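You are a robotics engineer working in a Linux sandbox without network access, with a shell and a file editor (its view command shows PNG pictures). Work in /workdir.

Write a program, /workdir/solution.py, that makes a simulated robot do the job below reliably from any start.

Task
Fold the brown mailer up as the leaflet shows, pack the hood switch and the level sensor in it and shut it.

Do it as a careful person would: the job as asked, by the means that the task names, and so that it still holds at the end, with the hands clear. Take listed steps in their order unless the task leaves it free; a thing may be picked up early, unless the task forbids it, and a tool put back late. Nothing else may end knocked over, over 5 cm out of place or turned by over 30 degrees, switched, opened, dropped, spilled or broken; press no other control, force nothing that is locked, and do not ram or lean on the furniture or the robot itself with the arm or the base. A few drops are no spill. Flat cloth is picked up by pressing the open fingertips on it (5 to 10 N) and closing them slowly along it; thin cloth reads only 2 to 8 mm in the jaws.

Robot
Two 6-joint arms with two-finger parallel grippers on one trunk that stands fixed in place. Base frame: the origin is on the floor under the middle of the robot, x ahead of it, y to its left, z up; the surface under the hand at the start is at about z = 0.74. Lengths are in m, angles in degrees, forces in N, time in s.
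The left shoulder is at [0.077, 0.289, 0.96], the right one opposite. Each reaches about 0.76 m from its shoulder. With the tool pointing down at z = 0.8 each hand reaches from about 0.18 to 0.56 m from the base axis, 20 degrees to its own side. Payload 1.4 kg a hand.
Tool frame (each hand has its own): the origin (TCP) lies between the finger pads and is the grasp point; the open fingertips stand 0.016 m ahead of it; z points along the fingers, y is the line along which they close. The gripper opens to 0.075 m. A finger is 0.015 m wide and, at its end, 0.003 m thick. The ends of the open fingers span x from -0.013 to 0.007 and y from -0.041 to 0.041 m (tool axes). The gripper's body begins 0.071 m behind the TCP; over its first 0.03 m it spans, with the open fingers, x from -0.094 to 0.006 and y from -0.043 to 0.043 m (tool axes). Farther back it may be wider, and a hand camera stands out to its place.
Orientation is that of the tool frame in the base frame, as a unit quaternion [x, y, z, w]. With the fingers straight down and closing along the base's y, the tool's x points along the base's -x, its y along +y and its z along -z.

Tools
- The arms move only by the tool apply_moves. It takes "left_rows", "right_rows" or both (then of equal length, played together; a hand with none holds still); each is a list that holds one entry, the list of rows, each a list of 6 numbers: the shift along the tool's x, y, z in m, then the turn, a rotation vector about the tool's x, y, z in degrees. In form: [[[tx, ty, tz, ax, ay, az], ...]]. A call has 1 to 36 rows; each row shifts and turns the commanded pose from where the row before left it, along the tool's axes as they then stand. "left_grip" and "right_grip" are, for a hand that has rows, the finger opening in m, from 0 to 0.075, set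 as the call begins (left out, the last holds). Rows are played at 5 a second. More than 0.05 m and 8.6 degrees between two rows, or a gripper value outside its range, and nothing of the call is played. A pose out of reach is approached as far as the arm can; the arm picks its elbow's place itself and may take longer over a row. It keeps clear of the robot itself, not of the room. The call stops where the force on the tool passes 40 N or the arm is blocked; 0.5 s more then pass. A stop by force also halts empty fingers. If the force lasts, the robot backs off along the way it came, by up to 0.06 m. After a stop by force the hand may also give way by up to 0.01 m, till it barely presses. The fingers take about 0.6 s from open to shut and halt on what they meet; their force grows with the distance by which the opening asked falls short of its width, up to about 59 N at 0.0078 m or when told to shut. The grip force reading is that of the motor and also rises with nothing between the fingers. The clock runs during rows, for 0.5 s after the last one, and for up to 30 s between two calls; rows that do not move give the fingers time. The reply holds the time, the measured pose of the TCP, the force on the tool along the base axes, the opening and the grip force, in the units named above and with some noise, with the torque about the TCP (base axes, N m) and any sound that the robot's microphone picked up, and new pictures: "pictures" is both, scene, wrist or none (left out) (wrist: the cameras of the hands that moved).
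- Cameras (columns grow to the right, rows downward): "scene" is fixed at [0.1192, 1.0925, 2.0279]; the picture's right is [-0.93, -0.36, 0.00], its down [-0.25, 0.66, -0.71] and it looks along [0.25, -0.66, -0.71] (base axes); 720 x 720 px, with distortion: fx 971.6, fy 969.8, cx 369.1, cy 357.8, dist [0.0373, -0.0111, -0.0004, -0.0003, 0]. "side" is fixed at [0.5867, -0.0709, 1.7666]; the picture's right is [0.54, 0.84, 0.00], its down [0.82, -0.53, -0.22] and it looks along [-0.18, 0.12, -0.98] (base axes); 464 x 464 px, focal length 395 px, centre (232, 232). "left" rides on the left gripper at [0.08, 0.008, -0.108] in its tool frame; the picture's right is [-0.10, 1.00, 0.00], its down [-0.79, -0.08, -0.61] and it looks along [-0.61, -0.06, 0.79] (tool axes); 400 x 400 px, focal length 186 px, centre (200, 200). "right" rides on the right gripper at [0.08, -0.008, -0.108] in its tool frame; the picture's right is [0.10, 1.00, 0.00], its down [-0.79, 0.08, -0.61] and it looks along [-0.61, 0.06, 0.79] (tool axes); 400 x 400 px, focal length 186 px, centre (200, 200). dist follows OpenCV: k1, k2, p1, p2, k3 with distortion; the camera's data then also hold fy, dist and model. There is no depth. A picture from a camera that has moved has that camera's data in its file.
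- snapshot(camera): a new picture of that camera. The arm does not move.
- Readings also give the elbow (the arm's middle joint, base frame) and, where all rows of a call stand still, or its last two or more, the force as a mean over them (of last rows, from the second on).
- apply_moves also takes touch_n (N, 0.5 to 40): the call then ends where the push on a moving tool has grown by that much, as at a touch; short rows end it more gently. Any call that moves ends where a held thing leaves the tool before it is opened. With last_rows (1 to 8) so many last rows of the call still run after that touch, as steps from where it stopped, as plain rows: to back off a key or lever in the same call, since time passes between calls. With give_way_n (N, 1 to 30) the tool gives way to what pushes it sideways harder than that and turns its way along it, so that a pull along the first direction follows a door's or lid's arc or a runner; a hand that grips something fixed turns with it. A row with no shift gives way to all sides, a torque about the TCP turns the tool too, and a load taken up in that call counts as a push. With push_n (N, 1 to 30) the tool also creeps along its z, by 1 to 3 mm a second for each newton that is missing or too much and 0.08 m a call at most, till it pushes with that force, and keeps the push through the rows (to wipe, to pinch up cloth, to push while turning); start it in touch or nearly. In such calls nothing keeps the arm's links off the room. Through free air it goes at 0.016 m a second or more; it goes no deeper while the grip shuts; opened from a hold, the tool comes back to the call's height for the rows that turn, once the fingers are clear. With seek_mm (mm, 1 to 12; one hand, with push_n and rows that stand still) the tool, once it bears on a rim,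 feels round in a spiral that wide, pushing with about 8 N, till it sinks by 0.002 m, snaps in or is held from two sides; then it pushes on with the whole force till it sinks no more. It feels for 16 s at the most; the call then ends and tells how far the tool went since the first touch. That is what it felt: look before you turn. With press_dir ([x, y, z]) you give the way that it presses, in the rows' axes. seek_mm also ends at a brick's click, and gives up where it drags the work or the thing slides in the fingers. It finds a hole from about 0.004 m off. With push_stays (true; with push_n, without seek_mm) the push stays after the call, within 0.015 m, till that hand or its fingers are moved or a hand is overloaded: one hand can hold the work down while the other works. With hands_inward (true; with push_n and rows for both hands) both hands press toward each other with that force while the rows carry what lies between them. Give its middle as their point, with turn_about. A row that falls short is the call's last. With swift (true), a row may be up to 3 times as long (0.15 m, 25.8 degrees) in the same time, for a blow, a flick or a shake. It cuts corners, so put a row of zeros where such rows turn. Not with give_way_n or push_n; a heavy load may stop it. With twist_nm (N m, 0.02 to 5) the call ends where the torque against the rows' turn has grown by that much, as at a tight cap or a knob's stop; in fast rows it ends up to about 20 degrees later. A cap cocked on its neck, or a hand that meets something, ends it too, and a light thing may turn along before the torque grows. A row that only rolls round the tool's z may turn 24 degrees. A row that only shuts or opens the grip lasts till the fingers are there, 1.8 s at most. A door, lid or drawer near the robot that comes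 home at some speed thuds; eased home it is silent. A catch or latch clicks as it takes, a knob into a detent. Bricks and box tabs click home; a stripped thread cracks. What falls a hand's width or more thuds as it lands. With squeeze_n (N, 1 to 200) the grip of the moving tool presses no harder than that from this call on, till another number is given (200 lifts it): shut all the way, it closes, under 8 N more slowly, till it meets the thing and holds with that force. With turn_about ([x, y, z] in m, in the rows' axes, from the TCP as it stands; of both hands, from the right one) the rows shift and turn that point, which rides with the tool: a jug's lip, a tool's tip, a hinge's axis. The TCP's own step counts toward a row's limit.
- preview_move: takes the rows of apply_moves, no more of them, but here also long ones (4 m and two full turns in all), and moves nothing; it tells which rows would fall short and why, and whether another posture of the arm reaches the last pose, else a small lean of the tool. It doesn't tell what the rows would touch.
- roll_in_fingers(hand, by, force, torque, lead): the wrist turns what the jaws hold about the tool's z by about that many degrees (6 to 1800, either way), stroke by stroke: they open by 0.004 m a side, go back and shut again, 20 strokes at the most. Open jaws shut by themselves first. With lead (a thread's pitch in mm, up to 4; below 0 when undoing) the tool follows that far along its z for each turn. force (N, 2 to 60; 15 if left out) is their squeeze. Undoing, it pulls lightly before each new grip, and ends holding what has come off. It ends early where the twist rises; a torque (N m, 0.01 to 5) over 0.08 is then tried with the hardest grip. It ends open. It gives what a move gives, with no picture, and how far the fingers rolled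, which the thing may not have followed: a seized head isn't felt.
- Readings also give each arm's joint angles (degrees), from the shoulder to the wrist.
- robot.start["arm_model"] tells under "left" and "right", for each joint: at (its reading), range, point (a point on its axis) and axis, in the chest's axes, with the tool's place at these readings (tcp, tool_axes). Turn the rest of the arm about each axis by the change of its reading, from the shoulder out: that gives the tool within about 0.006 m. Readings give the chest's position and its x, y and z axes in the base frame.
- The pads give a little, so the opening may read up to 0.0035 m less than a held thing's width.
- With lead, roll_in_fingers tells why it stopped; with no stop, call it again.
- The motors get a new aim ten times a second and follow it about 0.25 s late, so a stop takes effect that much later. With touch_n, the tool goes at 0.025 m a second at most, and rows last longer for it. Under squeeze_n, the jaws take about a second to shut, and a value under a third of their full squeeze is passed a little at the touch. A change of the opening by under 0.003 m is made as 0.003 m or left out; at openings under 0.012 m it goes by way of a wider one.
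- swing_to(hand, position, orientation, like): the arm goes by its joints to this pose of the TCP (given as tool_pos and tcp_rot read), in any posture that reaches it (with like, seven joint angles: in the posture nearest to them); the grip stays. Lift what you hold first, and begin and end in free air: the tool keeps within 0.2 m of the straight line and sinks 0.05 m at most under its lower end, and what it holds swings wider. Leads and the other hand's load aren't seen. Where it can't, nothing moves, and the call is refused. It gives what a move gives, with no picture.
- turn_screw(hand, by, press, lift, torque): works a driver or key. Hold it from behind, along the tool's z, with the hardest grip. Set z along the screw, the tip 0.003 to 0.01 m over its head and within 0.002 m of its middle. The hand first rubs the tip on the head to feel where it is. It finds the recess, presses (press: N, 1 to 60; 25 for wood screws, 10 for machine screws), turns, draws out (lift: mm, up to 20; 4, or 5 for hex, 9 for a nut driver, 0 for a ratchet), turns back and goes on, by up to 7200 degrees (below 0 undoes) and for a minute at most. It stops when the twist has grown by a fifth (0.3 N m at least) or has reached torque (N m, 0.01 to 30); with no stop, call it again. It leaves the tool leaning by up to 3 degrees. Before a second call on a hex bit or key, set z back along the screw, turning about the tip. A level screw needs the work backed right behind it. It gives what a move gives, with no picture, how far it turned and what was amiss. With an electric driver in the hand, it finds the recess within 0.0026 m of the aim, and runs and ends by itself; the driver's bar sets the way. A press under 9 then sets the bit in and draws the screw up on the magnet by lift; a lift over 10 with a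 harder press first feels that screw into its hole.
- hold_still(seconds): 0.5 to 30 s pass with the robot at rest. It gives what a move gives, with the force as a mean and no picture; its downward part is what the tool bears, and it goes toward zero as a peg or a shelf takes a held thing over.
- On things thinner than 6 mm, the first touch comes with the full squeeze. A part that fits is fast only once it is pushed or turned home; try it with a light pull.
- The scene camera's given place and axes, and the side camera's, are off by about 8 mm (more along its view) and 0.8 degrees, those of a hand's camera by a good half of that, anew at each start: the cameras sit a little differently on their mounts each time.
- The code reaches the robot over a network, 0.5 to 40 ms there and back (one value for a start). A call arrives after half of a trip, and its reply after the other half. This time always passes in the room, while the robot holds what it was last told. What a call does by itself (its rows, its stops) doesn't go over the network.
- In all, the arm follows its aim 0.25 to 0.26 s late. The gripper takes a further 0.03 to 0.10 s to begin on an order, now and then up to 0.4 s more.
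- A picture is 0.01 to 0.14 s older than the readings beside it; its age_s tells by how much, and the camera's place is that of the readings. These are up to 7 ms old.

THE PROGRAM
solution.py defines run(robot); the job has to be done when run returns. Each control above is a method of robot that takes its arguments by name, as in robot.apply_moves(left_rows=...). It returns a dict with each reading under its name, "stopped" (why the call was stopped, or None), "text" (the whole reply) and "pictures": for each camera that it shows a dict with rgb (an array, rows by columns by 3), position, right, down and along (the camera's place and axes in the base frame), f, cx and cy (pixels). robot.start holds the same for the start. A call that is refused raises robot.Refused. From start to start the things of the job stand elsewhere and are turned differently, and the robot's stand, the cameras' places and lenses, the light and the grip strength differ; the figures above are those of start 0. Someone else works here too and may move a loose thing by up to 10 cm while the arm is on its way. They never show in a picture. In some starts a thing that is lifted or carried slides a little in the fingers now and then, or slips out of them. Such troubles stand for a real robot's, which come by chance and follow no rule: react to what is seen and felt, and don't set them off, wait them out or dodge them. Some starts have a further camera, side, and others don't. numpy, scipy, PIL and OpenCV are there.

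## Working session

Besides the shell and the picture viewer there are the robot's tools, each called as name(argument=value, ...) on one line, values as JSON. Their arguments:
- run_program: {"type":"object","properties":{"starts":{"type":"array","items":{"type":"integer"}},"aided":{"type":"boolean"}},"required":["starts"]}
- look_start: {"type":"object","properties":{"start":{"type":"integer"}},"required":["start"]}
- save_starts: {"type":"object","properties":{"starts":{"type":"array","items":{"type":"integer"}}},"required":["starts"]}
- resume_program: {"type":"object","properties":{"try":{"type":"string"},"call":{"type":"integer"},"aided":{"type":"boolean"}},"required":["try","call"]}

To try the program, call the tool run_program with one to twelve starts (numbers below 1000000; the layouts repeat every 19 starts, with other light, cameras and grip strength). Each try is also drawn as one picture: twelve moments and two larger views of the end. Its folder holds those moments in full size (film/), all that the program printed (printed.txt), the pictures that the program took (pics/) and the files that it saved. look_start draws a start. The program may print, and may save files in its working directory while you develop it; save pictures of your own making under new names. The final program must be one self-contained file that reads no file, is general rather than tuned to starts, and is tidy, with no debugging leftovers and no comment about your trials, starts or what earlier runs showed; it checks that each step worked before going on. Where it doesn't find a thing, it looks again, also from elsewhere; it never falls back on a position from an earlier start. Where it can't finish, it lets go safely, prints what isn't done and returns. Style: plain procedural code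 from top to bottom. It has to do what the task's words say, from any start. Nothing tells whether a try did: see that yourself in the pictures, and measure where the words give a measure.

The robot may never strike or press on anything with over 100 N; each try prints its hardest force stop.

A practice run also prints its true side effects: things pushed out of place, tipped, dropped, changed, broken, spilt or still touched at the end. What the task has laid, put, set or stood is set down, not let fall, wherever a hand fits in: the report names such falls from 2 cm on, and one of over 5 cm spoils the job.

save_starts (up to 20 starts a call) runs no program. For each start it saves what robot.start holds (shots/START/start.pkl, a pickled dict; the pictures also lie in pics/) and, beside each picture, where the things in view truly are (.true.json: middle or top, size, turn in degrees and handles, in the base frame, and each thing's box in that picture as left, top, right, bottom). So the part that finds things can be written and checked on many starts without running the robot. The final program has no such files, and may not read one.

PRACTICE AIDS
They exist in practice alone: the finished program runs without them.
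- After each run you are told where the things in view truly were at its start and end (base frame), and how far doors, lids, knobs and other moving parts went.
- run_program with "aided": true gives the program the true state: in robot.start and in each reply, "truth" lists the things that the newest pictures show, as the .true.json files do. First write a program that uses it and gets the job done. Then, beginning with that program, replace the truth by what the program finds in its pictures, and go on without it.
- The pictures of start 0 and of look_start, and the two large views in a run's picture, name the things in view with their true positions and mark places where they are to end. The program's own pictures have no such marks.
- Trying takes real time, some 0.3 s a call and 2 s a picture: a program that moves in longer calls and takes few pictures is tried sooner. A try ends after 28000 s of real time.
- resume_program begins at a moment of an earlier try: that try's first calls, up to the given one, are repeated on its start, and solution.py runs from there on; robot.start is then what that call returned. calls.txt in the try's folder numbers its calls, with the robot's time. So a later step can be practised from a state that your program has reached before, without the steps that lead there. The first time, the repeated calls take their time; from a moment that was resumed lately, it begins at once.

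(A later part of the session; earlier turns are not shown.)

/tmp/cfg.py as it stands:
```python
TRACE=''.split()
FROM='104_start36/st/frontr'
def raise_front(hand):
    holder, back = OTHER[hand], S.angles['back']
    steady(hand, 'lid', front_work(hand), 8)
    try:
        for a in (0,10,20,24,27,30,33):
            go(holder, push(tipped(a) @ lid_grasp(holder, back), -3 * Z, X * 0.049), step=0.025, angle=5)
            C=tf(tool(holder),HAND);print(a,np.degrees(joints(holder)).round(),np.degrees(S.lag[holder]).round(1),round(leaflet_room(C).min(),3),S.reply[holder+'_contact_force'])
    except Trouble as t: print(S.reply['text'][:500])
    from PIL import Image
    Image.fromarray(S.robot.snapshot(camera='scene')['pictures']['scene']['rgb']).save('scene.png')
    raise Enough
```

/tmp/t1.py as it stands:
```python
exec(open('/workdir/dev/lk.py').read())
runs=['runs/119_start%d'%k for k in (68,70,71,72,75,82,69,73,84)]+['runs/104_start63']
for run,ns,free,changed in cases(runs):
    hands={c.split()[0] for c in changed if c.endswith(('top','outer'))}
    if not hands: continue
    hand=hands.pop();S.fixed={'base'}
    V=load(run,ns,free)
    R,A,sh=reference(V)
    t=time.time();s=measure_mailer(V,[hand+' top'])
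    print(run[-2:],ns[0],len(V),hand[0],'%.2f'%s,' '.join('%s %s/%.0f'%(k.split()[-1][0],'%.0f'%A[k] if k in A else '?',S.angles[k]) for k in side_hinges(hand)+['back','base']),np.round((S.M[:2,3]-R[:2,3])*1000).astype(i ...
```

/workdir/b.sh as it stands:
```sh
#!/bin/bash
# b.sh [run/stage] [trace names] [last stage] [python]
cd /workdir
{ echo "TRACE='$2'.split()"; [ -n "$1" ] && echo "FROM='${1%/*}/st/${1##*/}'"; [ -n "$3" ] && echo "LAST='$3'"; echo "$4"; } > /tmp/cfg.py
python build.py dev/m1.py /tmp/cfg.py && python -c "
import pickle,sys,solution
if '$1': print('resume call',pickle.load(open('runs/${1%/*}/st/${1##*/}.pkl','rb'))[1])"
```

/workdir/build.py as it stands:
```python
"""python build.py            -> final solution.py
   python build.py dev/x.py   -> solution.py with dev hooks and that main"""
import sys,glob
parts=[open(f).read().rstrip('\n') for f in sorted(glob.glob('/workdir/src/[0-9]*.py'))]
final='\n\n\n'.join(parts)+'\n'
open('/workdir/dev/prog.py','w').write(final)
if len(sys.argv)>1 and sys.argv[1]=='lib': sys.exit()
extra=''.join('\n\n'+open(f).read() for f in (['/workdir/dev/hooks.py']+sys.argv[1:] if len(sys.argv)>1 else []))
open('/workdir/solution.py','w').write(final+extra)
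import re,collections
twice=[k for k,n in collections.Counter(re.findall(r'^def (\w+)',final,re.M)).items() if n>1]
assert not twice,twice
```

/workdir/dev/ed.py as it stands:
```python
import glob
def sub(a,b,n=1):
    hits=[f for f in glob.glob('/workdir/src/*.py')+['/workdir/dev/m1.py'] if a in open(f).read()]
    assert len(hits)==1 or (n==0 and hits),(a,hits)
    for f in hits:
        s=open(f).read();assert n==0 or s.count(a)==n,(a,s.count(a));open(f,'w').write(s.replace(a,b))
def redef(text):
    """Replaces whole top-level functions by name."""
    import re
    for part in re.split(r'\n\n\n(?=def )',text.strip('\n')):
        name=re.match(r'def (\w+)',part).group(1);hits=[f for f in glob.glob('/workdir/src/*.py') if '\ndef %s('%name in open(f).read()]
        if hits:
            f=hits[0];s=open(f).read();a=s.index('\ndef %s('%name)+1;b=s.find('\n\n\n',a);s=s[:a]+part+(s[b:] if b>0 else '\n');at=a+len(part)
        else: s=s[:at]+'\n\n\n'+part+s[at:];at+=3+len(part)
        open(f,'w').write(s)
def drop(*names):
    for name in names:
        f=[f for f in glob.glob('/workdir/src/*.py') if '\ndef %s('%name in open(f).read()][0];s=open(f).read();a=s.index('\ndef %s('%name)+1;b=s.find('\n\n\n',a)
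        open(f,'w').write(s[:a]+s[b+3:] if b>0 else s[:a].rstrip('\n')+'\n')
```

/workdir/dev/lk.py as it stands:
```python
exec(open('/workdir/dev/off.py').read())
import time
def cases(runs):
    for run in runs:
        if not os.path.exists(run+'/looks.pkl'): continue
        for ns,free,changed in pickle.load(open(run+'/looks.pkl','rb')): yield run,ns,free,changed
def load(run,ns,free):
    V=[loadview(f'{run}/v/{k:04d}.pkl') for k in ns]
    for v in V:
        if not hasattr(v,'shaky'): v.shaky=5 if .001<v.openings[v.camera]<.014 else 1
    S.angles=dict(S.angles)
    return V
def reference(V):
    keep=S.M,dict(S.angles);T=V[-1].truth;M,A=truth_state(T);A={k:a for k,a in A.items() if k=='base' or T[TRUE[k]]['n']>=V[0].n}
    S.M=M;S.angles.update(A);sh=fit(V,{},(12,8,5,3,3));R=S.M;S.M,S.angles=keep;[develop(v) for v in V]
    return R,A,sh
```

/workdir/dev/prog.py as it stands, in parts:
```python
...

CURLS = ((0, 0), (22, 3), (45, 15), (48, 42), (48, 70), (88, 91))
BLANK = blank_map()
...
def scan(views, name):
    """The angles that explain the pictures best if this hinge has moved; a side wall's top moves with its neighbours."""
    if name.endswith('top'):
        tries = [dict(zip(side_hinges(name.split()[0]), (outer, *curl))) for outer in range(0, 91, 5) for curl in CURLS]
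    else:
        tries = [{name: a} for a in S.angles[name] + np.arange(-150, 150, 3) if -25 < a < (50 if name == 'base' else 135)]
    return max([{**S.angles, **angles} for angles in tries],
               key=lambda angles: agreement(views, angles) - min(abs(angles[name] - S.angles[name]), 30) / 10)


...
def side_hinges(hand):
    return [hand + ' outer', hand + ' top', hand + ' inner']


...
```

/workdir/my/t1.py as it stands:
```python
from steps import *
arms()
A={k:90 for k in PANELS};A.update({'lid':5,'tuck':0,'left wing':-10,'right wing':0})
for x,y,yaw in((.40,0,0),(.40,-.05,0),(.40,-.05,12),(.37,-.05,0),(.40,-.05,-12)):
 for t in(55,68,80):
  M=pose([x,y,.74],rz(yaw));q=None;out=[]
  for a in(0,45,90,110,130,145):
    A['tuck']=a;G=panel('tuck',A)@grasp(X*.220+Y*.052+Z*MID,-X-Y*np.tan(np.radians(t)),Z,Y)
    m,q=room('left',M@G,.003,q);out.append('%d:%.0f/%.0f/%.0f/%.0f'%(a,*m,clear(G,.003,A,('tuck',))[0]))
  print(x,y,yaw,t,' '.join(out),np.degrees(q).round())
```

```bash
cd /workdir && PYTHONPATH=dev python - <<'E'
from ed import *
sub("CURLS = ((0, 0), (22, 3), (45, 15), (48, 42), (48, 70), (88, 91))",
"SIDE_SHAPES = [(89.5, 88, 91)] + [(outer, *curl) for outer in range(0, 76, 5)\n                                  for curl in ((0, 0), (22, 3), (45, 15), (48, 42), (48, 70))]")
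sub("tries = [dict(zip(side_hinges(name.split()[0]), (outer, *curl))) for outer in range(0, 91, 5) for curl in CURLS]",
"tries = [dict(zip(side_hinges(name.split()[0]), shape)) for shape in SIDE_SHAPES]")
E
sed -i 's/(68,70,71,72,75,82,69,73,84)\]+\[.runs\/104_start63.\]/(68,70,71,72,75,69)]/' /tmp/t1.py; python /tmp/t1.py 2>&1 | tail -30
```

```text
68 220 2 r 0.84 o ?/89 t 89/88 i ?/91 b 91/90 b 0/0 [0 0]
68 264 2 l 0.78 o ?/88 t 92/88 i ?/91 b 89/89 b 3/4 [0 0]
70 243 2 r 0.79 o ?/78 t 57/47 i ?/68 b 92/89 b 0/0 [-1  0]
70 254 4 r 0.83 o 52/51 t 53/48 i 64/70 b ?/86 b 0/-0 [0 0]
70 289 2 r 0.83 o ?/89 t 81/86 i ?/91 b 88/87 b 0/-0 [0 0]
70 332 2 l 0.81 o ?/89 t 88/88 i ?/91 b 89/89 b 1/1 [0 0]
71 236 2 l 0.85 o ?/90 t 83/89 i ?/91 b 91/89 b 0/-1 [0 0]
71 281 2 r 0.80 o ?/89 t 88/89 i ?/91 b 89/89 b 1/2 [-1 -1]
72 265 2 r 0.84 o ?/64 t 48/47 i ?/69 b 93/90 b 0/-0 [0 1]
72 276 4 r 0.86 o 52/51 t 46/45 i 65/68 b ?/87 b 0/-0 [0 0]
72 311 2 r 0.82 o ?/90 t 88/88 i ?/92 b 91/89 b 0/0 [0 0]
72 356 2 l 0.75 o ?/89 t 87/88 i ?/91 b 89/89 b 1/2 [-1  0]
75 265 2 r 0.81 o ?/51 t 52/48 i ?/69 b 93/90 b 0/-0 [1 0]
75 276 4 r 0.85 o 52/51 t 52/48 i 65/70 b ?/86 b 0/-0 [0 0]
75 311 2 r 0.83 o ?/89 t 82/87 i ?/91 b 89/88 b 0/-0 [0 0]
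75 354 2 l 0.78 o ?/88 t 86/87 i ?/91 b 91/89 b 0/2 [-2  1]
69 245 2 l 0.77 o ?/89 t 81/87 i ?/91 b 91/88 b 0/-0 [0 0]
69 278 4 r 0.84 o 1/0 t 1/1 i 1/0 b ?/91 b 0/-0 [0 0]
69 311 4 r 0.85 o 1/0 t 0/0 i 0/0 b ?/90 b 0/-0 [0 0]
69 344 4 r 0.85 o 1/0 t 0/0 i 0/0 b ?/91 b 0/-0 [0 0]
69 377 4 r 0.84 o 1/1 t 0/0 i 0/-0 b ?/90 b 0/-0 [0 0]
```

```bash
cd /workdir && ./b.sh "" "" && time python dev/dry.py 0 1 2 3 6 7 8 9 10 12 16 17 2>&1 | tail -40
```

```text
start 0
Traceback (most recent call last):
  File "/workdir/dev/dry.py", line 40, in <module>
    print('start',n);P.D.start=n;f=Fake(P,n);P.run(f);R={}
                                             ~~~~~^^^
  File "/workdir/solution.py", line 2152, in run
    try: _run(robot)
         ~~~~^^^^^^^
  File "/workdir/solution.py", line 2029, in run
    fold_mailer()
    ~~~~~~~~~~~^^
  File "/workdir/solution.py", line 2007, in fold_mailer
    first = insist(lay_out)
  File "/workdir/solution.py", line 2143, in insist
    S.kept[name]=_insist(step,*what,hinges=hinges)
                 ~~~~~~~^^^^^^^^^^^^^^^^^^^^^^^^^^
  File "/workdir/solution.py", line 1996, in insist
    return step(*what)
  File "/workdir/solution.py", line 1177, in lay_out
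    calibrate_close()
    ~~~~~~~~~~~~~~~^^
  File "/workdir/solution.py", line 1018, in calibrate_close
    seat_camera(hand, views)
    ~~~~~~~~~~~^^^^^^^^^^^^^
  File "/workdir/solution.py", line 733, in seat_camera
    tips = np.array([fingertip(view, side) for side in (-1, 1)])
                     ~~~~~~~~~^^^^^^^^^^^^
  File "/workdir/solution.py", line 722, in fingertip
    patch = cv2.resize(np.exp(view.light[135:225, left:left + 60]), None, fx=4, fy=4, interpolation=cv2.INTER_CUBIC)
                              ~~~~~~~~~~^^^^^^^^^^^^^^^^^^^^^^^^^
TypeError: 'function' object is not subscriptable
real	0m2.611s
user	0m2.479s
sys	0m0.211s
```

```bash
cd /workdir && cat dev/dry.py src/40_calibrate.py
```

```text
"""A fake robot: goes where it is told."""
import sys;sys.path[:0]=['/workdir','/workdir/my']
import numpy as np,cam
from scipy.spatial.transform import Rotation
class Fake:
    class Refused(Exception): pass
    def __init__(s,P,n):
        s.P=P;s.start=dict(cam.start(n));s.start['truth']=list(cam.truth(n).values());s.T={h:P.read_pose(s.start,h) for h in P.HANDS};s.w={h:.075 for h in P.HANDS};s.t=0;s.log=[];s.q={h:P.ik(h,s.T[h]) for h in P.HANDS}
    def reply(s):
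        r=dict(s.start,stopped=None,text='',time_s=s.t,heard='click');r['text']='';r.pop('truth')
        for h in s.T:
            T=s.P.fk(h,s.q[h]);r[h+'_tool_pos']=T[:3,3];r[h+'_tcp_rot']=Rotation.from_matrix(T[:3,:3]).as_quat();r[h+'_gripper_width']=s.w[h]
        return r
    def apply_moves(s,**k):
        P=s.P;n=max(len(k[h+'_rows'][0]) for h in s.T if h+'_rows' in k);assert n<=36;import inspect;f=sys._getframe(1)
        while f.f_code.co_name in('call','play','move','go','travel','grip','let_go','<lambda>'): f=f.f_back
        who=f.f_code.co_name
        for i in range(n):
            for h in s.T:
                if h+'_rows' not in k: continue
                r=np.array(k[h+'_rows'][0][i]);assert np.linalg.norm(r[:3])<=.05 and np.linalg.norm(r[3:])<=8.6
                s.T[h]=s.T[h]@P.pose(r[:3],P.from_vector(np.radians(r[3:])));s.w[h]=k.get(h+'_grip',s.w[h]);assert 0<=s.w[h]<=.075
                w,m=P.friction(s.q[h]);a=P.ik(h,s.T[h])-m-P.jacobian(h,s.q[h]).T@P.S.load[h]/P.STIFFNESS;s.q[h]=np.clip(s.q[h],a-w,a+w)
            s.log.append((dict(s.T),dict(s.w),P.D.stage+':'+who))
        s.t+=n/5+.5;return s.reply()
    def hold_still(s,seconds): s.t+=seconds;return s.reply()
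    def snapshot(s,camera): return s.reply()
    def swing_to(s,**k): return s.reply()
if __name__=='__main__':
    import solution as P
    from design import hands_clear,shelf
    P.D.dry=True;P.pinch=lambda h,w,rows=2:P.grip(h,0,rows);P.holds=lambda *a:True;P.opening=lambda h:.008 if sys._getframe(1).f_code.co_name=="hold_side" else P.S.reply[h+"_gripper_width"];P.rake=lambda h,p:[S.__setitem__((slice(0,3),3),p+P.unit(P.homeward(h,p))*.08) for S in P.S.part.values() if (S[:3,3]==p).all()];P.calibrate=lambda *a:1;P.develop=lambda v:v
    P.spot_part=lambda name,v:(1,P.S.part[name]);P.pixels=lambda v,p:p;P.sample=lambda im,p:im(p);_s=P.snap;P.snap=lambda c:P.SimpleNamespace(camera=c,hue=lambda p:1.*(abs(p[...,1]-.03)>.02+.05*bool(len(P.S.packed))),light=lambda p:p[...,0],clear=lambda p:p[...,0]*0+1)
    _he=P.hold_edge
    def he(h):
        try: _he(h)
        except P.Trouble: pass
    P.hold_edge=he
    for n in map(int,sys.argv[1:]):
        print('start',n);P.D.start=n;f=Fake(P,n);P.run(f);R={}
        for T,w,st in f.log[::2]:
            W=[-.044,0,-.2];a,b=T['left'],T['right']
            R.setdefault(st,[]).append([min(P.spare(P.ik(h,T[h])) for h in T),min(shelf(T[h],w[h]) for h in T)*1000,min(hands_clear(a,w['left'],b,w['right']),hands_clear(b,w['right'],a,w['left'])),np.linalg.norm(P.tf(a,W)-P.tf(b,W))*1000,min(P.leaflet_room(P.tf(T[h],np.vstack(P.hand_blocks(w[h])))).min() for h in T)*1000])
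        print('%.0fs'%f.t,*['%s%s'%(k,np.min(v,0).astype(int).tolist()) for k,v in R.items() if (np.min(v,0)<[3,6,35,185,5]).any()])
# ---------------------------------------------------------------- calibration on the flat blank

def fingertip(view, side):
    """The pixel of the dark apex on one side of a hand's picture, and how well it stands out."""
    left = 172 + 55 * side
    patch = cv2.resize(np.exp(view.light[135:225, left:left + 60]), None, fx=4, fy=4, interpolation=cv2.INTER_CUBIC)
    dark, bright = np.percentile(patch[-60:], 8), np.median(patch[:120])
    labels, stats = cv2.connectedComponentsWithStats(np.uint8(patch < (dark + bright) / 2))[1:3]
    rows, columns = np.nonzero(labels == np.argmax(stats[:, 4] * (np.arange(len(stats)) > 0)))
    apex = rows < rows.min() + 20
    return np.array([left + columns[apex].mean() / 4, 132 + rows[apex].mean() / 4]) - 0.375


def seat_camera(hand, views):
    """Shifts the camera on its mount so that the open fingertips show where they do in most pictures."""
    for view in [develop(view) for view in views if view.camera == hand]:
        tips = np.array([fingertip(view, side) for side in (-1, 1)])
        a, b = rays(view, tips) @ (view.pose @ inv(S.seat[hand]))[:3, :3]
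        depths = np.linalg.lstsq(np.c_[-a, b], Y * 0.0796, rcond=None)[0]
        if np.linalg.norm(np.c_[-a, b] @ depths - Y * 0.0796) < 0.001:
            S.tips[hand].append(np.c_[a, b] @ depths / 2)
    if S.tips[hand]:
        S.seat[hand][:3, 3] = [0.0059, 0, 0.0157] - np.median(S.tips[hand], 0)
        adjust(hand, S.errors[hand])


def camera_twists(view):
    """How each of the arm's errors moves its camera."""
    hand, errors, columns = view.camera, S.errors[view.camera], []
    unbent = view.joints[hand] + sag(view.joints[hand])
    for nudge in np.eye(len(errors)) / 100:
        adjust(hand, errors + nudge)
        T = S.stand[hand] @ fk(hand, unbent + S.offset[hand]) @ S.mount[hand]
        columns.append(gap(T @ inv(view.pose), np.eye(4)) * 100)
    adjust(hand, errors)
    return np.transpose(columns)


def calibrate(views, reaches):
    """Fits the arms' errors and the blank's place to its outline in all views; tells what share of it fits."""
    views = [view for view in views if len(outline(develop(view), frames_of(S.M, S.angles)).panel) > 30]
    if not views:
        return 0
    effects = [np.kron(np.array(HANDS) == view.camera, camera_twists(view)) for view in views]
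    for reach in reaches:
        frames, parts = frames_of(S.M, S.angles), []
        for view, effect in zip(views, effects):
            offset, weight, leverage = measure(view, outline(develop(view), frames), reach)
            parts.append((leverage @ np.c_[loose(S.M[:3, 3], 0.02, 4)[:, [0, 1, 5]], -effect], offset, weight, leverage))
        step, fits = solve(views, parts, np.r_[0, 0, 0, S.errors['left'], S.errors['right']], reach / 6)
        S.M = on_table(*(spot_of(S.M) + step[:3] * [0.02, 0.02, 4]))
        for hand, own in zip(HANDS, step[3:].reshape(2, -1)):
            adjust(hand, S.errors[hand] + own)
    return fits.mean()
```

```bash
cd /workdir && sed -i 's/P.calibrate=lambda \*a:1;/P.calibrate=P.seat_camera=lambda *a:1;/' dev/dry.py && time python dev/dry.py 0 1 2 3 6 7 8 9 10 12 16 17 2>&1 | tail -40
```

```text
start 0
The mailer is folded, packed and shut.
663s out:drag[26, 75, 28, 222, 217] packl:put_in[18, 77, 31, 226, 234] wingl:views_of[26, 3, 106, 340, 255] wingl:steady[25, 3, 160, 477, 315] wingl:crack[26, 3, 101, 278, 285] wingl:sweep[20, 3, 139, 433, 257] wingl:stroke[26, 3, 93, 406, 272] wingl:fold_wing[24, 3, 88, 392, 281]
start 1
The mailer is folded, packed and shut.
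653s out:drag[25, 24, 27, 223, 165] wingr:views_of[26, 3, 106, 340, 159] wingr:steady[25, 3, 159, 475, 229] wingr:crack[26, 3, 101, 278, 187] wingr:sweep[20, 3, 139, 434, 160] wingr:stroke[25, 3, 93, 406, 173] wingr:fold_wing[24, 3, 88, 392, 187]
start 2
The mailer is folded, packed and shut.
662s out:drag[5, 68, 30, 221, 178] wingr:views_of[26, 3, 106, 340, 208] wingr:steady[25, 3, 159, 475, 287] wingr:crack[26, 3, 101, 278, 265] wingr:sweep[20, 3, 139, 434, 221] wingr:stroke[25, 3, 93, 406, 247] wingr:fold_wing[24, 3, 88, 392, 255]
start 3
The mailer is folded, packed and shut.
667s out:drag[13, 44, 30, 222, 193] packl:put_in[19, 74, 34, 229, 250] wingl:views_of[26, 2, 103, 340, 280] wingl:steady[25, 2, 150, 472, 310] wingl:crack[26, 2, 101, 278, 277] wingl:sweep[18, 2, 132, 422, 250] wingl:stroke[26, 2, 93, 406, 263] wingl:fold_wing[26, 2, 88, 392, 268]
start 6
The mailer is folded, packed and shut.
665s out:drag[5, 69, 28, 221, 179] packl:put_in[19, 77, 34, 229, 246] wingl:views_of[26, 3, 103, 340, 200] wingl:steady[25, 3, 149, 471, 280] wingl:crack[26, 3, 101, 278, 260] wingl:sweep[19, 3, 132, 422, 217] wingl:stroke[26, 3, 93, 406, 244] wingl:fold_wing[26, 3, 88, 392, 250]
start 7
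The mailer is folded, packed and shut.
663s out:drag[15, 64, 25, 221, 124] packl:put_in[18, 77, 31, 226, 239] wingl:views_of[26, 2, 106, 340, 193] wingl:steady[25, 2, 160, 476, 272] wingl:crack[26, 2, 101, 278, 250] wingl:sweep[19, 2, 139, 434, 206] wingl:stroke[25, 2, 93, 406, 232] wingl:fold_wing[24, 2, 88, 392, 240]
start 8
The mailer is folded, packed and shut.
669s out:drag[32, 26, 31, 226, 192] wingr:views_of[26, 3, 106, 340, 108] wingr:steady[25, 3, 159, 475, 174] wingr:crack[26, 3, 101, 278, 144] wingr:sweep[20, 3, 139, 434, 113] wingr:stroke[25, 3, 93, 406, 128] wingr:fold_wing[24, 3, 88, 392, 133]
start 9
The mailer is folded, packed and shut.
650s out:drag[11, 69, 27, 221, 191] wingr:views_of[25, 2, 103, 340, 257] wingr:steady[25, 2, 151, 473, 287] wingr:crack[25, 2, 101, 278, 265] wingr:sweep[18, 2, 137, 422, 222] wingr:stroke[25, 2, 93, 406, 248] wingr:fold_wing[25, 2, 88, 392, 253]
start 10
The mailer is folded, packed and shut.
665s out:drag[15, 18, 27, 222, 165] wingr:views_of[26, 3, 106, 340, 218] wingr:steady[25, 3, 159, 475, 248] wingr:crack[26, 3, 101, 278, 240] wingr:sweep[20, 3, 139, 434, 214] wingr:stroke[25, 3, 93, 406, 224] wingr:fold_wing[24, 3, 88, 392, 241]
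start 12
The mailer is folded, packed and shut.
664s out:drag[29, 53, 25, 224, 133] packl:put_in[19, 77, 34, 229, 109] wingl:views_of[26, 3, 106, 340, 113] wingl:steady[25, 3, 151, 460, 177] wingl:crack[26, 3, 101, 278, 138] wingl:sweep[20, 3, 139, 434, 99] wingl:stroke[25, 3, 93, 406, 118] wingl:fold_wing[24, 3, 88, 392, 123]
start 16
The mailer is folded, packed and shut.
670s out:drag[29, 48, 29, 225, 139] wingl:views_of[19, 2, 108, 342, 148] wingl:steady[28, 2, 153, 450, 161] wingl:crack[26, 2, 102, 286, 142] wingl:sweep[12, 2, 136, 424, 122] wingl:stroke[17, 2, 99, 407, 122] wingl:fold_wing[15, 2, 91, 392, 135]
start 17
The mailer is folded, packed and shut.
680s asideh:park[2, 103, 172, 329, 219] out:drag[26, 37, 31, 226, 144] wingr:views_of[19, 4, 102, 347, 162] wingr:steady[24, 4, 101, 388, 162] wingr:crack[15, 4, 94, 286, 160] wingr:sweep[1, 4, 137, 431, 143] wingr:stroke[11, 4, 104, 407, 149] wingr:fold_wing[12, 4, 91, 393, 155]
real	2m40.391s
user	2m32.238s
sys	0m6.688s
```

```bash
cd /workdir && ./b.sh "" "roll_side close_side catch_side lead_in"
```

```text
(no output)
```

run_program(starts=[85,86,88,92,93,95,96,97,98,101,102,103], aided=true)

```text
start 85: the program ran to its end; ended at 939 s after 616 calls; force stops 0; side effects: none; picture: runs/121_start85/film.png
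truly, at the start (base frame, m): brown mailer middle [0.463, -0.087, 0.741], turned -104.0 degrees; hood switch middle [0.57, 0.149, 0.748], turned -113.0 degrees; brown mailer inside top [0.467, -0.088, 0.743], turned -104.0 degrees; level sensor middle [0.437, -0.504, 0.748], turned -78.0 degrees; brown mailer right front ear middle [0.365, -0.172, 0.741], turned to -0.0 degrees (shut 90.0, open 0.0); brown mailer right inner wall middle [0.421, -0.259, 0.741], turned to -0.0 degrees (shut 90.0, open 0.0); brown mailer right wall top middle [0.428, -0.23, 0.741], turned to -0.0 degrees (shut 90.0, open 0.0); brown mailer right outer wall middle [0.436, -0.2, 0.741], turned to -0.0 degrees (shut 90.0, open 0.0); brown mailer front wall middle [0.389, -0.069, 0.741], turned to 0.0 degrees (shut 90.0, open 0.0); brown mailer right back ear middle [0.511, -0.208, 0.741], turned to 0.0 degrees (shut 90.0, open 0.0); brown mailer back wall middle [0.537, -0.105, 0.741], turned to -0.0 degrees (shut 90.0, open 0.0); brown mailer right lid wing middle [0.588, -0.216, 0.741], turned to 0.0 degrees (shut 90.0, open 0.0); brown mailer left front ear middle [0.415, 0.034, 0.741], turned to -0.0 degrees (shut 90.0, open 0.0); brown mailer left outer wall middle [0.49, 0.026, 0.741], turned to -0.0 degrees (shut 90.0, open 0.0); brown mailer lid middle [0.61, -0.122, 0.741], turned to -0.0 degrees (shut 90.0, open 0.0); brown mailer left back ear middle [0.56, -0.001, 0.741], turned to 0.0 degrees (shut 90.0, open 0.0)
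truly, at the end (base frame, m): brown mailer middle [0.41, -0.065, 0.741], turned -94.0 degrees; hood switch middle [0.461, 0.452, 0.748], turned -79.0 degrees; brown mailer inside top [0.414, -0.066, 0.743], turned -94.0 degrees; level sensor middle [0.437, -0.504, 0.748], turned -78.0 degrees; brown mailer right lid wing middle [0.451, -0.165, 0.844], turned to -0.2 degrees (shut 90.0, open 0.0); brown mailer right wall top middle [0.404, -0.15, 0.796], turned to 90.7 degrees (shut 90.0, open 0.0); brown mailer right back ear middle [0.431, -0.152, 0.767], turned to 89.4 degrees (shut 90.0, open 0.0); brown mailer right outer wall middle [0.404, -0.154, 0.769], turned to 89.5 degrees (shut 90.0, open 0.0); brown mailer right inner wall middle [0.404, -0.146, 0.77], turned to 88.6 degrees (shut 90.0, open 0.0); brown mailer right front ear middle [0.376, -0.148, 0.768], turned to 89.4 degrees (shut 90.0, open 0.0); brown mailer lid middle [0.458, -0.069, 0.844], turned to -0.9 degrees (shut 90.0, open 0.0); brown mailer back wall middle [0.458, -0.069, 0.769], turned to 91.0 degrees (shut 90.0, open 0.0); brown mailer tuck flap middle [0.458, -0.069, 0.915], turned to 0.0 degrees (shut 90.0, open 0.0); brown mailer front wall middle [0.361, -0.062, 0.769], turned to 89.7 degrees (shut 90.0, open 0.0); brown mailer left lid wing middle [0.468, 0.028, 0.844], turned to -9.7 degrees (shut 90.0, open 0.0); brown mailer left wall top middle [0.416, 0.02, 0.797], turned to 89.9 degrees (shut 90.0, open 0.0)
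truly, parts that move: brown mailer right front ear turns from 90 (shut) to 0 (open) degrees: -0 at the start, -27.9 to 154.6 on the way, 89.4 at the end; brown mailer right inner wall turns from 90 (shut) to 0 (open) degrees: -0 at the start, -0 to 105.5 on the way, 88.6 at the end; brown mailer right wall top turns from 90 (shut) to 0 (open) degrees: -0 at the start, -0 to 98.6 on the way, 90.7 at the end; brown mailer right outer wall turns from 90 (shut) to 0 (open) degrees: -0 at the start, -0 to 90.5 on the way, 89.5 at the end; brown mailer front wall turns from 90 (shut) to 0 (open) degrees: 0 at the start, 0 to 92.9 on the way, 89.7 at the end; brown mailer right back ear turns from 90 (shut) to 0 (open) degrees: 0 at the start, -28.8 to 172 on the way, 89.4 at the end; brown mailer back wall turns from 90 (shut) to 0 (open) degrees: -0 at the start, -0 to 147.3 on the way, 91 at the end; brown mailer right lid wing turns from 90 (shut) to 0 (open) degrees: 0 at the start, -1.3 to 0.6 on the way, -0.2 at the end
trying again, since the hinge "left outer" stands at only 44 degrees
trying again, since the hinge "left outer" stands at only 45 degrees
trying again, since the hinge "left outer" stands at only 45 degrees
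trying again, since the hinge "left outer" stands at only 45 degrees
Not done: folding the mailer, packing the hood switch, packing the level sensor, shutting the mailer, since the hinge "left outer" stands at only 45 degrees.

start 86: the program ran to its end; ended at 884 s after 585 calls; force stops 0; side effects: none; picture: runs/121_start86/film.png
truly, at the start (base frame, m): brown mailer middle [0.408, -0.105, 0.741], turned -113.0 degrees; hood switch middle [0.495, 0.24, 0.748], turned -106.0 degrees; brown mailer inside top [0.412, -0.107, 0.743], turned -113.0 degrees; level sensor middle [0.458, -0.351, 0.748], turned -88.0 degrees; brown mailer left front ear middle [0.38, 0.022, 0.741], turned to -0.0 degrees (shut 90.0, open 0.0); brown mailer right wall top middle [0.352, -0.241, 0.741], turned to -0.0 degrees (shut 90.0, open 0.0); brown mailer right inner wall middle [0.34, -0.268, 0.741], turned to -0.0 degrees (shut 90.0, open 0.0); brown mailer right outer wall middle [0.364, -0.212, 0.741], turned to -0.0 degrees (shut 90.0, open 0.0); brown mailer right front ear middle [0.298, -0.174, 0.741], turned to -0.0 degrees (shut 90.0, open 0.0); brown mailer left wall top middle [0.465, 0.03, 0.741], turned to -0.0 degrees (shut 90.0, open 0.0); brown mailer left outer wall middle [0.453, 0.002, 0.741], turned to -0.0 degrees (shut 90.0, open 0.0); brown mailer left inner wall middle [0.477, 0.058, 0.741], turned to -0.0 degrees (shut 90.0, open 0.0); brown mailer front wall middle [0.338, -0.076, 0.741], turned to 0.0 degrees (shut 90.0, open 0.0); brown mailer right back ear middle [0.437, -0.232, 0.741], turned to 0.0 degrees (shut 90.0, open 0.0); brown mailer back wall middle [0.479, -0.135, 0.741], turned to -0.0 degrees (shut 90.0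, open 0.0); brown mailer right lid wing middle [0.511, -0.253, 0.741], turned to 0.0 degrees (shut 90.0, open 0.0)
truly, at the end (base frame, m): brown mailer middle [0.392, 0.051, 0.741], turned -101.0 degrees; brown mailer inside top [0.396, 0.05, 0.743], turned -101.0 degrees; level sensor middle [0.372, 0.025, 0.751], turned -44.0 degrees; brown mailer right wall top middle [0.375, -0.033, 0.797], turned to 90.0 degrees (shut 90.0, open 0.0); brown mailer left wall top middle [0.408, 0.134, 0.796], turned to 93.8 degrees (shut 90.0, open 0.0); brown mailer right outer wall middle [0.375, -0.036, 0.769], turned to 89.5 degrees (shut 90.0, open 0.0); brown mailer left outer wall middle [0.409, 0.138, 0.769], turned to 89.5 degrees (shut 90.0, open 0.0); brown mailer right lid wing middle [0.378, -0.025, 0.774], turned to 89.7 degrees (shut 90.0, open 0.0); brown mailer right front ear middle [0.348, -0.027, 0.768], turned to 89.4 degrees (shut 90.0, open 0.0); brown mailer right inner wall middle [0.376, -0.029, 0.77], turned to 89.2 degrees (shut 90.0, open 0.0); brown mailer left lid wing middle [0.408, 0.126, 0.774], turned to 89.0 degrees (shut 90.0, open 0.0); brown mailer left front ear middle [0.381, 0.14, 0.768], turned to 89.4 degrees (shut 90.0, open 0.0); brown mailer left inner wall middle [0.408, 0.131, 0.769], turned to 85.4 degrees (shut 90.0, open 0.0); brown mailer left back ear middle [0.435, 0.129, 0.767], turned to 89.6 degrees (shut 90.0, open 0.0); brown mailer lid middle [0.392, 0.051, 0.794], turned to 91.5 degrees (shut 90.0, open 0.0); brown mailer front wall middle [0.344, 0.06, 0.769], turned to 89.2 degrees (shut 90.0, open 0.0)
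truly, parts that move: brown mailer left front ear turns from 90 (shut) to 0 (open) degrees: -0 at the start, -28.6 to 148 on the way, 89.4 at the end; brown mailer right wall top turns from 90 (shut) to 0 (open) degrees: -0 at the start, -0 to 98.3 on the way, 90 at the end; brown mailer right inner wall turns from 90 (shut) to 0 (open) degrees: -0 at the start, -0 to 111.9 on the way, 89.2 at the end; brown mailer right outer wall turns from 90 (shut) to 0 (open) degrees: -0 at the start, -0 to 90.5 on the way, 89.5 at the end; brown mailer right front ear turns from 90 (shut) to 0 (open) degrees: -0 at the start, -28 to 155.6 on the way, 89.4 at the end; brown mailer left wall top turns from 90 (shut) to 0 (open) degrees: -0 at the start, -0 to 99 on the way, 93.8 at the end; brown mailer left outer wall turns from 90 (shut) to 0 (open) degrees: -0 at the start, -0 to 90.5 on the way, 89.5 at the end; brown mailer left inner wall turns from 90 (shut) to 0 (open) degrees: -0 at the start, -0 to 109.6 on the way, 85.4 at the end
trying again, since the hinge "left wing" stands at only 75 degrees
trying again, since the hinge "left wing" stands at only 81 degrees
The mailer is folded, packed and shut.

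start 88: the program ran to its end; ended at 916 s after 598 calls; force stops 0; side effects: none; picture: runs/121_start88/film.png
truly, at the start (base frame, m): brown mailer middle [0.28, 0.053, 0.741], turned -72.0 degrees; hood switch middle [0.344, 0.392, 0.748], turned -66.0 degrees; brown mailer inside top [0.284, 0.054, 0.743], turned -72.0 degrees; level sensor middle [0.397, -0.223, 0.748], turned -98.0 degrees; brown mailer right wall top middle [0.326, -0.087, 0.741], turned to -0.0 degrees (shut 90.0, open 0.0); brown mailer right outer wall middle [0.317, -0.057, 0.741], turned to -0.0 degrees (shut 90.0, open 0.0); brown mailer right inner wall middle [0.335, -0.115, 0.741], turned to -0.0 degrees (shut 90.0, open 0.0); brown mailer right back ear middle [0.385, -0.025, 0.741], turned to 0.0 degrees (shut 90.0, open 0.0); brown mailer right front ear middle [0.242, -0.071, 0.741], turned to -0.0 degrees (shut 90.0, open 0.0); brown mailer left back ear middle [0.319, 0.177, 0.741], turned to 0.0 degrees (shut 90.0, open 0.0); brown mailer left lid wing middle [0.394, 0.192, 0.741], turned to 0.0 degrees (shut 90.0, open 0.0); brown mailer left inner wall middle [0.225, 0.221, 0.741], turned to -0.0 degrees (shut 90.0, open 0.0); brown mailer left wall top middle [0.235, 0.193, 0.741], turned to -0.0 degrees (shut 90.0, open 0.0); brown mailer left outer wall middle [0.244, 0.163, 0.741], turned to -0.0 degrees (shut 90.0, open 0.0); brown mailer back wall middle [0.353, 0.077, 0.741], turned to -0.0 degrees (shut 90.0, open 0.0); brown mailer front wall middle [0.208, 0.029, 0.741], turned to 0.0 degrees (shut 90.0, open 0.0)
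truly, at the end (base frame, m): brown mailer middle [0.391, -0.039, 0.741], turned -77.0 degrees; hood switch middle [0.395, -0.003, 0.751], turned -164.0 degrees; level sensor middle [0.411, -0.059, 0.751], turned 163.0 degrees; brown mailer right wall top middle [0.41, -0.122, 0.796], turned to 93.7 degrees (shut 90.0, open 0.0); brown mailer left wall top middle [0.371, 0.044, 0.797], turned to 84.4 degrees (shut 90.0, open 0.0); brown mailer right outer wall middle [0.411, -0.125, 0.769], turned to 89.5 degrees (shut 90.0, open 0.0); brown mailer right front ear middle [0.383, -0.128, 0.768], turned to 89.4 degrees (shut 90.0, open 0.0); brown mailer left outer wall middle [0.371, 0.047, 0.769], turned to 89.5 degrees (shut 90.0, open 0.0); brown mailer left lid wing middle [0.374, 0.036, 0.774], turned to 90.4 degrees (shut 90.0, open 0.0); brown mailer right inner wall middle [0.409, -0.118, 0.769], turned to 85.5 degrees (shut 90.0, open 0.0); brown mailer left front ear middle [0.344, 0.037, 0.768], turned to 89.4 degrees (shut 90.0, open 0.0); brown mailer left inner wall middle [0.372, 0.04, 0.77], turned to 94.8 degrees (shut 90.0, open 0.0); brown mailer right back ear middle [0.437, -0.115, 0.767], turned to 89.8 degrees (shut 90.0, open 0.0); brown mailer left back ear middle [0.398, 0.05, 0.767], turned to 89.4 degrees (shut 90.0, open 0.0); brown mailer lid middle [0.391, -0.039, 0.794], turned to 91.5 degrees (shut 90.0, open 0.0); brown mailer front wall middle [0.343, -0.05, 0.769], turned to 89.2 degrees (shut 90.0, open 0.0)
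truly, parts that move: brown mailer right wall top turns from 90 (shut) to 0 (open) degrees: -0 at the start, -0 to 99 on the way, 93.7 at the end; brown mailer right outer wall turns from 90 (shut) to 0 (open) degrees: -0 at the start, -0 to 90.5 on the way, 89.5 at the end; brown mailer right inner wall turns from 90 (shut) to 0 (open) degrees: -0 at the start, -0.1 to 106.1 on the way, 85.5 at the end; brown mailer right back ear turns from 90 (shut) to 0 (open) degrees: 0 at the start, -26.7 to 172 on the way, 89.8 at the end; brown mailer right front ear turns from 90 (shut) to 0 (open) degrees: -0 at the start, -28.8 to 146.6 on the way, 89.4 at the end; brown mailer left back ear turns from 90 (shut) to 0 (open) degrees: 0 at the start, -29.7 to 171 on the way, 89.4 at the end; brown mailer left lid wing turns from 90 (shut) to 0 (open) degrees: 0 at the start, -8 to 163.5 on the way, 90.4 at the end; brown mailer left inner wall turns from 90 (shut) to 0 (open) degrees: -0 at the start, -0 to 109.8 on the way, 94.8 at the end
trying again, since the mailer does not look as it should
trying again, since the hinge "right wing" stands at only 77 degrees
The mailer is folded, packed and shut.

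start 92: the program ran to its end; ended at 762 s after 483 calls; force stops 0; side effects: none; picture: runs/121_start92/film.png
truly, at the start (base frame, m): brown mailer middle [0.26, 0.023, 0.741], turned -101.0 degrees; hood switch middle [0.403, 0.282, 0.748], turned -93.0 degrees; brown mailer inside top [0.264, 0.023, 0.743], turned -101.0 degrees; level sensor middle [0.275, -0.333, 0.748], turned -116.0 degrees; brown mailer right outer wall middle [0.238, -0.09, 0.741], turned to -0.0 degrees (shut 90.0, open 0.0); brown mailer right wall top middle [0.233, -0.121, 0.741], turned to -0.0 degrees (shut 90.0, open 0.0); brown mailer right back ear middle [0.314, -0.095, 0.741], turned to 0.0 degrees (shut 90.0, open 0.0); brown mailer left outer wall middle [0.282, 0.137, 0.741], turned to -0.0 degrees (shut 90.0, open 0.0); brown mailer right inner wall middle [0.227, -0.15, 0.741], turned to -0.0 degrees (shut 90.0, open 0.0); brown mailer right front ear middle [0.167, -0.067, 0.741], turned to -0.0 degrees (shut 90.0, open 0.0); brown mailer left wall top middle [0.287, 0.168, 0.741], turned to -0.0 degrees (shut 90.0, open 0.0); brown mailer left back ear middle [0.353, 0.114, 0.741], turned to 0.0 degrees (shut 90.0, open 0.0); brown mailer left inner wall middle [0.293, 0.197, 0.741], turned to -0.0 degrees (shut 90.0, open 0.0); brown mailer back wall middle [0.335, 0.009, 0.741], turned to -0.0 degrees (shut 90.0, open 0.0); brown mailer left front ear middle [0.206, 0.142, 0.741], turned to -0.0 degrees (shut 90.0, open 0.0); brown mailer front wall middle [0.185, 0.038, 0.741], turned to 0.0 degrees (shut 90.0, open 0.0)
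truly, at the end (base frame, m): brown mailer middle [0.41, 0.019, 0.741], turned -89.0 degrees; hood switch middle [0.419, 0.055, 0.751], turned 1.0 degrees; brown mailer inside top [0.414, 0.019, 0.743], turned -89.0 degrees; level sensor middle [0.407, -0.012, 0.751], turned -148.0 degrees; brown mailer right wall top middle [0.412, -0.066, 0.796], turned to 93.8 degrees (shut 90.0, open 0.0); brown mailer left wall top middle [0.408, 0.104, 0.797], turned to 82.2 degrees (shut 90.0, open 0.0); brown mailer right outer wall middle [0.412, -0.069, 0.769], turned to 89.5 degrees (shut 90.0, open 0.0); brown mailer left outer wall middle [0.408, 0.108, 0.769], turned to 89.5 degrees (shut 90.0, open 0.0); brown mailer right front ear middle [0.384, -0.067, 0.768], turned to 89.4 degrees (shut 90.0, open 0.0); brown mailer right lid wing middle [0.413, -0.058, 0.774], turned to 89.9 degrees (shut 90.0, open 0.0); brown mailer left front ear middle [0.38, 0.104, 0.768], turned to 89.4 degrees (shut 90.0, open 0.0); brown mailer left lid wing middle [0.41, 0.096, 0.774], turned to 89.5 degrees (shut 90.0, open 0.0); brown mailer left inner wall middle [0.408, 0.1, 0.771], turned to 96.9 degrees (shut 90.0, open 0.0); brown mailer right inner wall middle [0.412, -0.062, 0.769], turned to 85.4 degrees (shut 90.0, open 0.0); brown mailer right back ear middle [0.439, -0.065, 0.767], turned to 89.4 degrees (shut 90.0, open 0.0); brown mailer left back ear middle [0.436, 0.105, 0.767], turned to 89.4 degrees (shut 90.0, open 0.0)
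truly, parts that move: brown mailer right outer wall turns from 90 (shut) to 0 (open) degrees: -0 at the start, -0 to 90.5 on the way, 89.5 at the end; brown mailer right wall top turns from 90 (shut) to 0 (open) degrees: -0 at the start, -0 to 99.2 on the way, 93.8 at the end; brown mailer right back ear turns from 90 (shut) to 0 (open) degrees: 0 at the start, -25.7 to 172 on the way, 89.4 at the end; brown mailer left outer wall turns from 90 (shut) to 0 (open) degrees: -0 at the start, -0 to 90.5 on the way, 89.5 at the end; brown mailer right inner wall turns from 90 (shut) to 0 (open) degrees: -0 at the start, -0 to 111.9 on the way, 85.4 at the end; brown mailer right front ear turns from 90 (shut) to 0 (open) degrees: -0 at the start, -29.4 to 148.6 on the way, 89.4 at the end; brown mailer left wall top turns from 90 (shut) to 0 (open) degrees: -0 at the start, -0 to 91.6 on the way, 82.2 at the end; brown mailer left back ear turns from 90 (shut) to 0 (open) degrees: 0 at the start, -27.7 to 172 on the way, 89.4 at the end
The mailer is folded, packed and shut.

start 93: the program ran to its end; ended at 829 s after 535 calls; force stops 0; side effects: none; picture: runs/121_start93/film.png
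truly, at the start (base frame, m): brown mailer middle [0.246, 0.059, 0.741], turned -80.0 degrees; hood switch middle [0.269, 0.34, 0.748], turned -92.0 degrees; brown mailer inside top [0.25, 0.059, 0.743], turned -80.0 degrees; level sensor middle [0.395, -0.221, 0.748], turned -101.0 degrees; brown mailer right outer wall middle [0.266, -0.056, 0.741], turned to -0.0 degrees (shut 90.0, open 0.0); brown mailer right wall top middle [0.271, -0.086, 0.741], turned to -0.0 degrees (shut 90.0, open 0.0); brown mailer right back ear middle [0.338, -0.033, 0.741], turned to 0.0 degrees (shut 90.0, open 0.0); brown mailer right front ear middle [0.19, -0.059, 0.741], turned to -0.0 degrees (shut 90.0, open 0.0); brown mailer right inner wall middle [0.277, -0.116, 0.741], turned to -0.0 degrees (shut 90.0, open 0.0); brown mailer back wall middle [0.322, 0.072, 0.741], turned to -0.0 degrees (shut 90.0, open 0.0); brown mailer front wall middle [0.171, 0.045, 0.741], turned to 0.0 degrees (shut 90.0, open 0.0); brown mailer right lid wing middle [0.412, -0.011, 0.741], turned to 0.0 degrees (shut 90.0, open 0.0); brown mailer lid middle [0.395, 0.085, 0.741], turned to -0.0 degrees (shut 90.0, open 0.0); brown mailer left back ear middle [0.302, 0.176, 0.741], turned to 0.0 degrees (shut 90.0, open 0.0); brown mailer left lid wing middle [0.379, 0.18, 0.741], turned to 0.0 degrees (shut 90.0, open 0.0); brown mailer left inner wall middle [0.216, 0.233, 0.741], turned to -0.0 degrees (shut 90.0, open 0.0)
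truly, at the end (base frame, m): brown mailer middle [0.386, -0.056, 0.741], turned -105.0 degrees; hood switch middle [0.409, -0.032, 0.751], turned 169.0 degrees; level sensor middle [0.377, -0.088, 0.751], turned 134.0 degrees; brown mailer left wall top middle [0.407, 0.026, 0.796], turned to 93.0 degrees (shut 90.0, open 0.0); brown mailer right wall top middle [0.365, -0.139, 0.797], turned to 89.3 degrees (shut 90.0, open 0.0); brown mailer left lid wing middle [0.405, 0.019, 0.777], turned to 89.7 degrees (shut 90.0, open 0.0); brown mailer left outer wall middle [0.408, 0.03, 0.769], turned to 89.5 degrees (shut 90.0, open 0.0); brown mailer left front ear middle [0.38, 0.033, 0.768], turned to 89.4 degrees (shut 90.0, open 0.0); brown mailer right lid wing middle [0.366, -0.131, 0.777], turned to 88.8 degrees (shut 90.0, open 0.0); brown mailer right outer wall middle [0.364, -0.142, 0.769], turned to 89.5 degrees (shut 90.0, open 0.0); brown mailer left inner wall middle [0.406, 0.023, 0.769], turned to 86.2 degrees (shut 90.0, open 0.0); brown mailer right front ear middle [0.337, -0.131, 0.768], turned to 89.4 degrees (shut 90.0, open 0.0); brown mailer right inner wall middle [0.365, -0.135, 0.77], turned to 90.0 degrees (shut 90.0, open 0.0); brown mailer left back ear middle [0.434, 0.019, 0.767], turned to 89.9 degrees (shut 90.0, open 0.0); brown mailer lid middle [0.386, -0.056, 0.797], turned to 87.9 degrees (shut 90.0, open 0.0); mailer leaflet middle [0.616, 0.159, 0.873], turned -70.0 degrees
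truly, parts that move: brown mailer right outer wall turns from 90 (shut) to 0 (open) degrees: -0 at the start, -0 to 90.6 on the way, 89.5 at the end; brown mailer right wall top turns from 90 (shut) to 0 (open) degrees: -0 at the start, -0 to 98 on the way, 89.3 at the end; brown mailer right back ear turns from 90 (shut) to 0 (open) degrees: 0 at the start, -28.6 to 172 on the way, 89.4 at the end; brown mailer right front ear turns from 90 (shut) to 0 (open) degrees: -0 at the start, -27.4 to 162.9 on the way, 89.4 at the end; brown mailer right inner wall turns from 90 (shut) to 0 (open) degrees: -0 at the start, -0 to 107.3 on the way, 90 at the end; brown mailer back wall turns from 90 (shut) to 0 (open) degrees: -0 at the start, -0 to 147 on the way, 91.2 at the end; brown mailer front wall turns from 90 (shut) to 0 (open) degrees: 0 at the start, 0 to 92.9 on the way, 89.2 at the end; brown mailer right lid wing turns from 90 (shut) to 0 (open) degrees: 0 at the start, -2.1 to 165.2 on the way, 88.8 at the end
trying again, since the level sensor was not found
The mailer is folded, packed and shut.

start 95: the program ran to its end; ended at 760 s after 482 calls; force stops 0; side effects: none; picture: runs/121_start95/film.png
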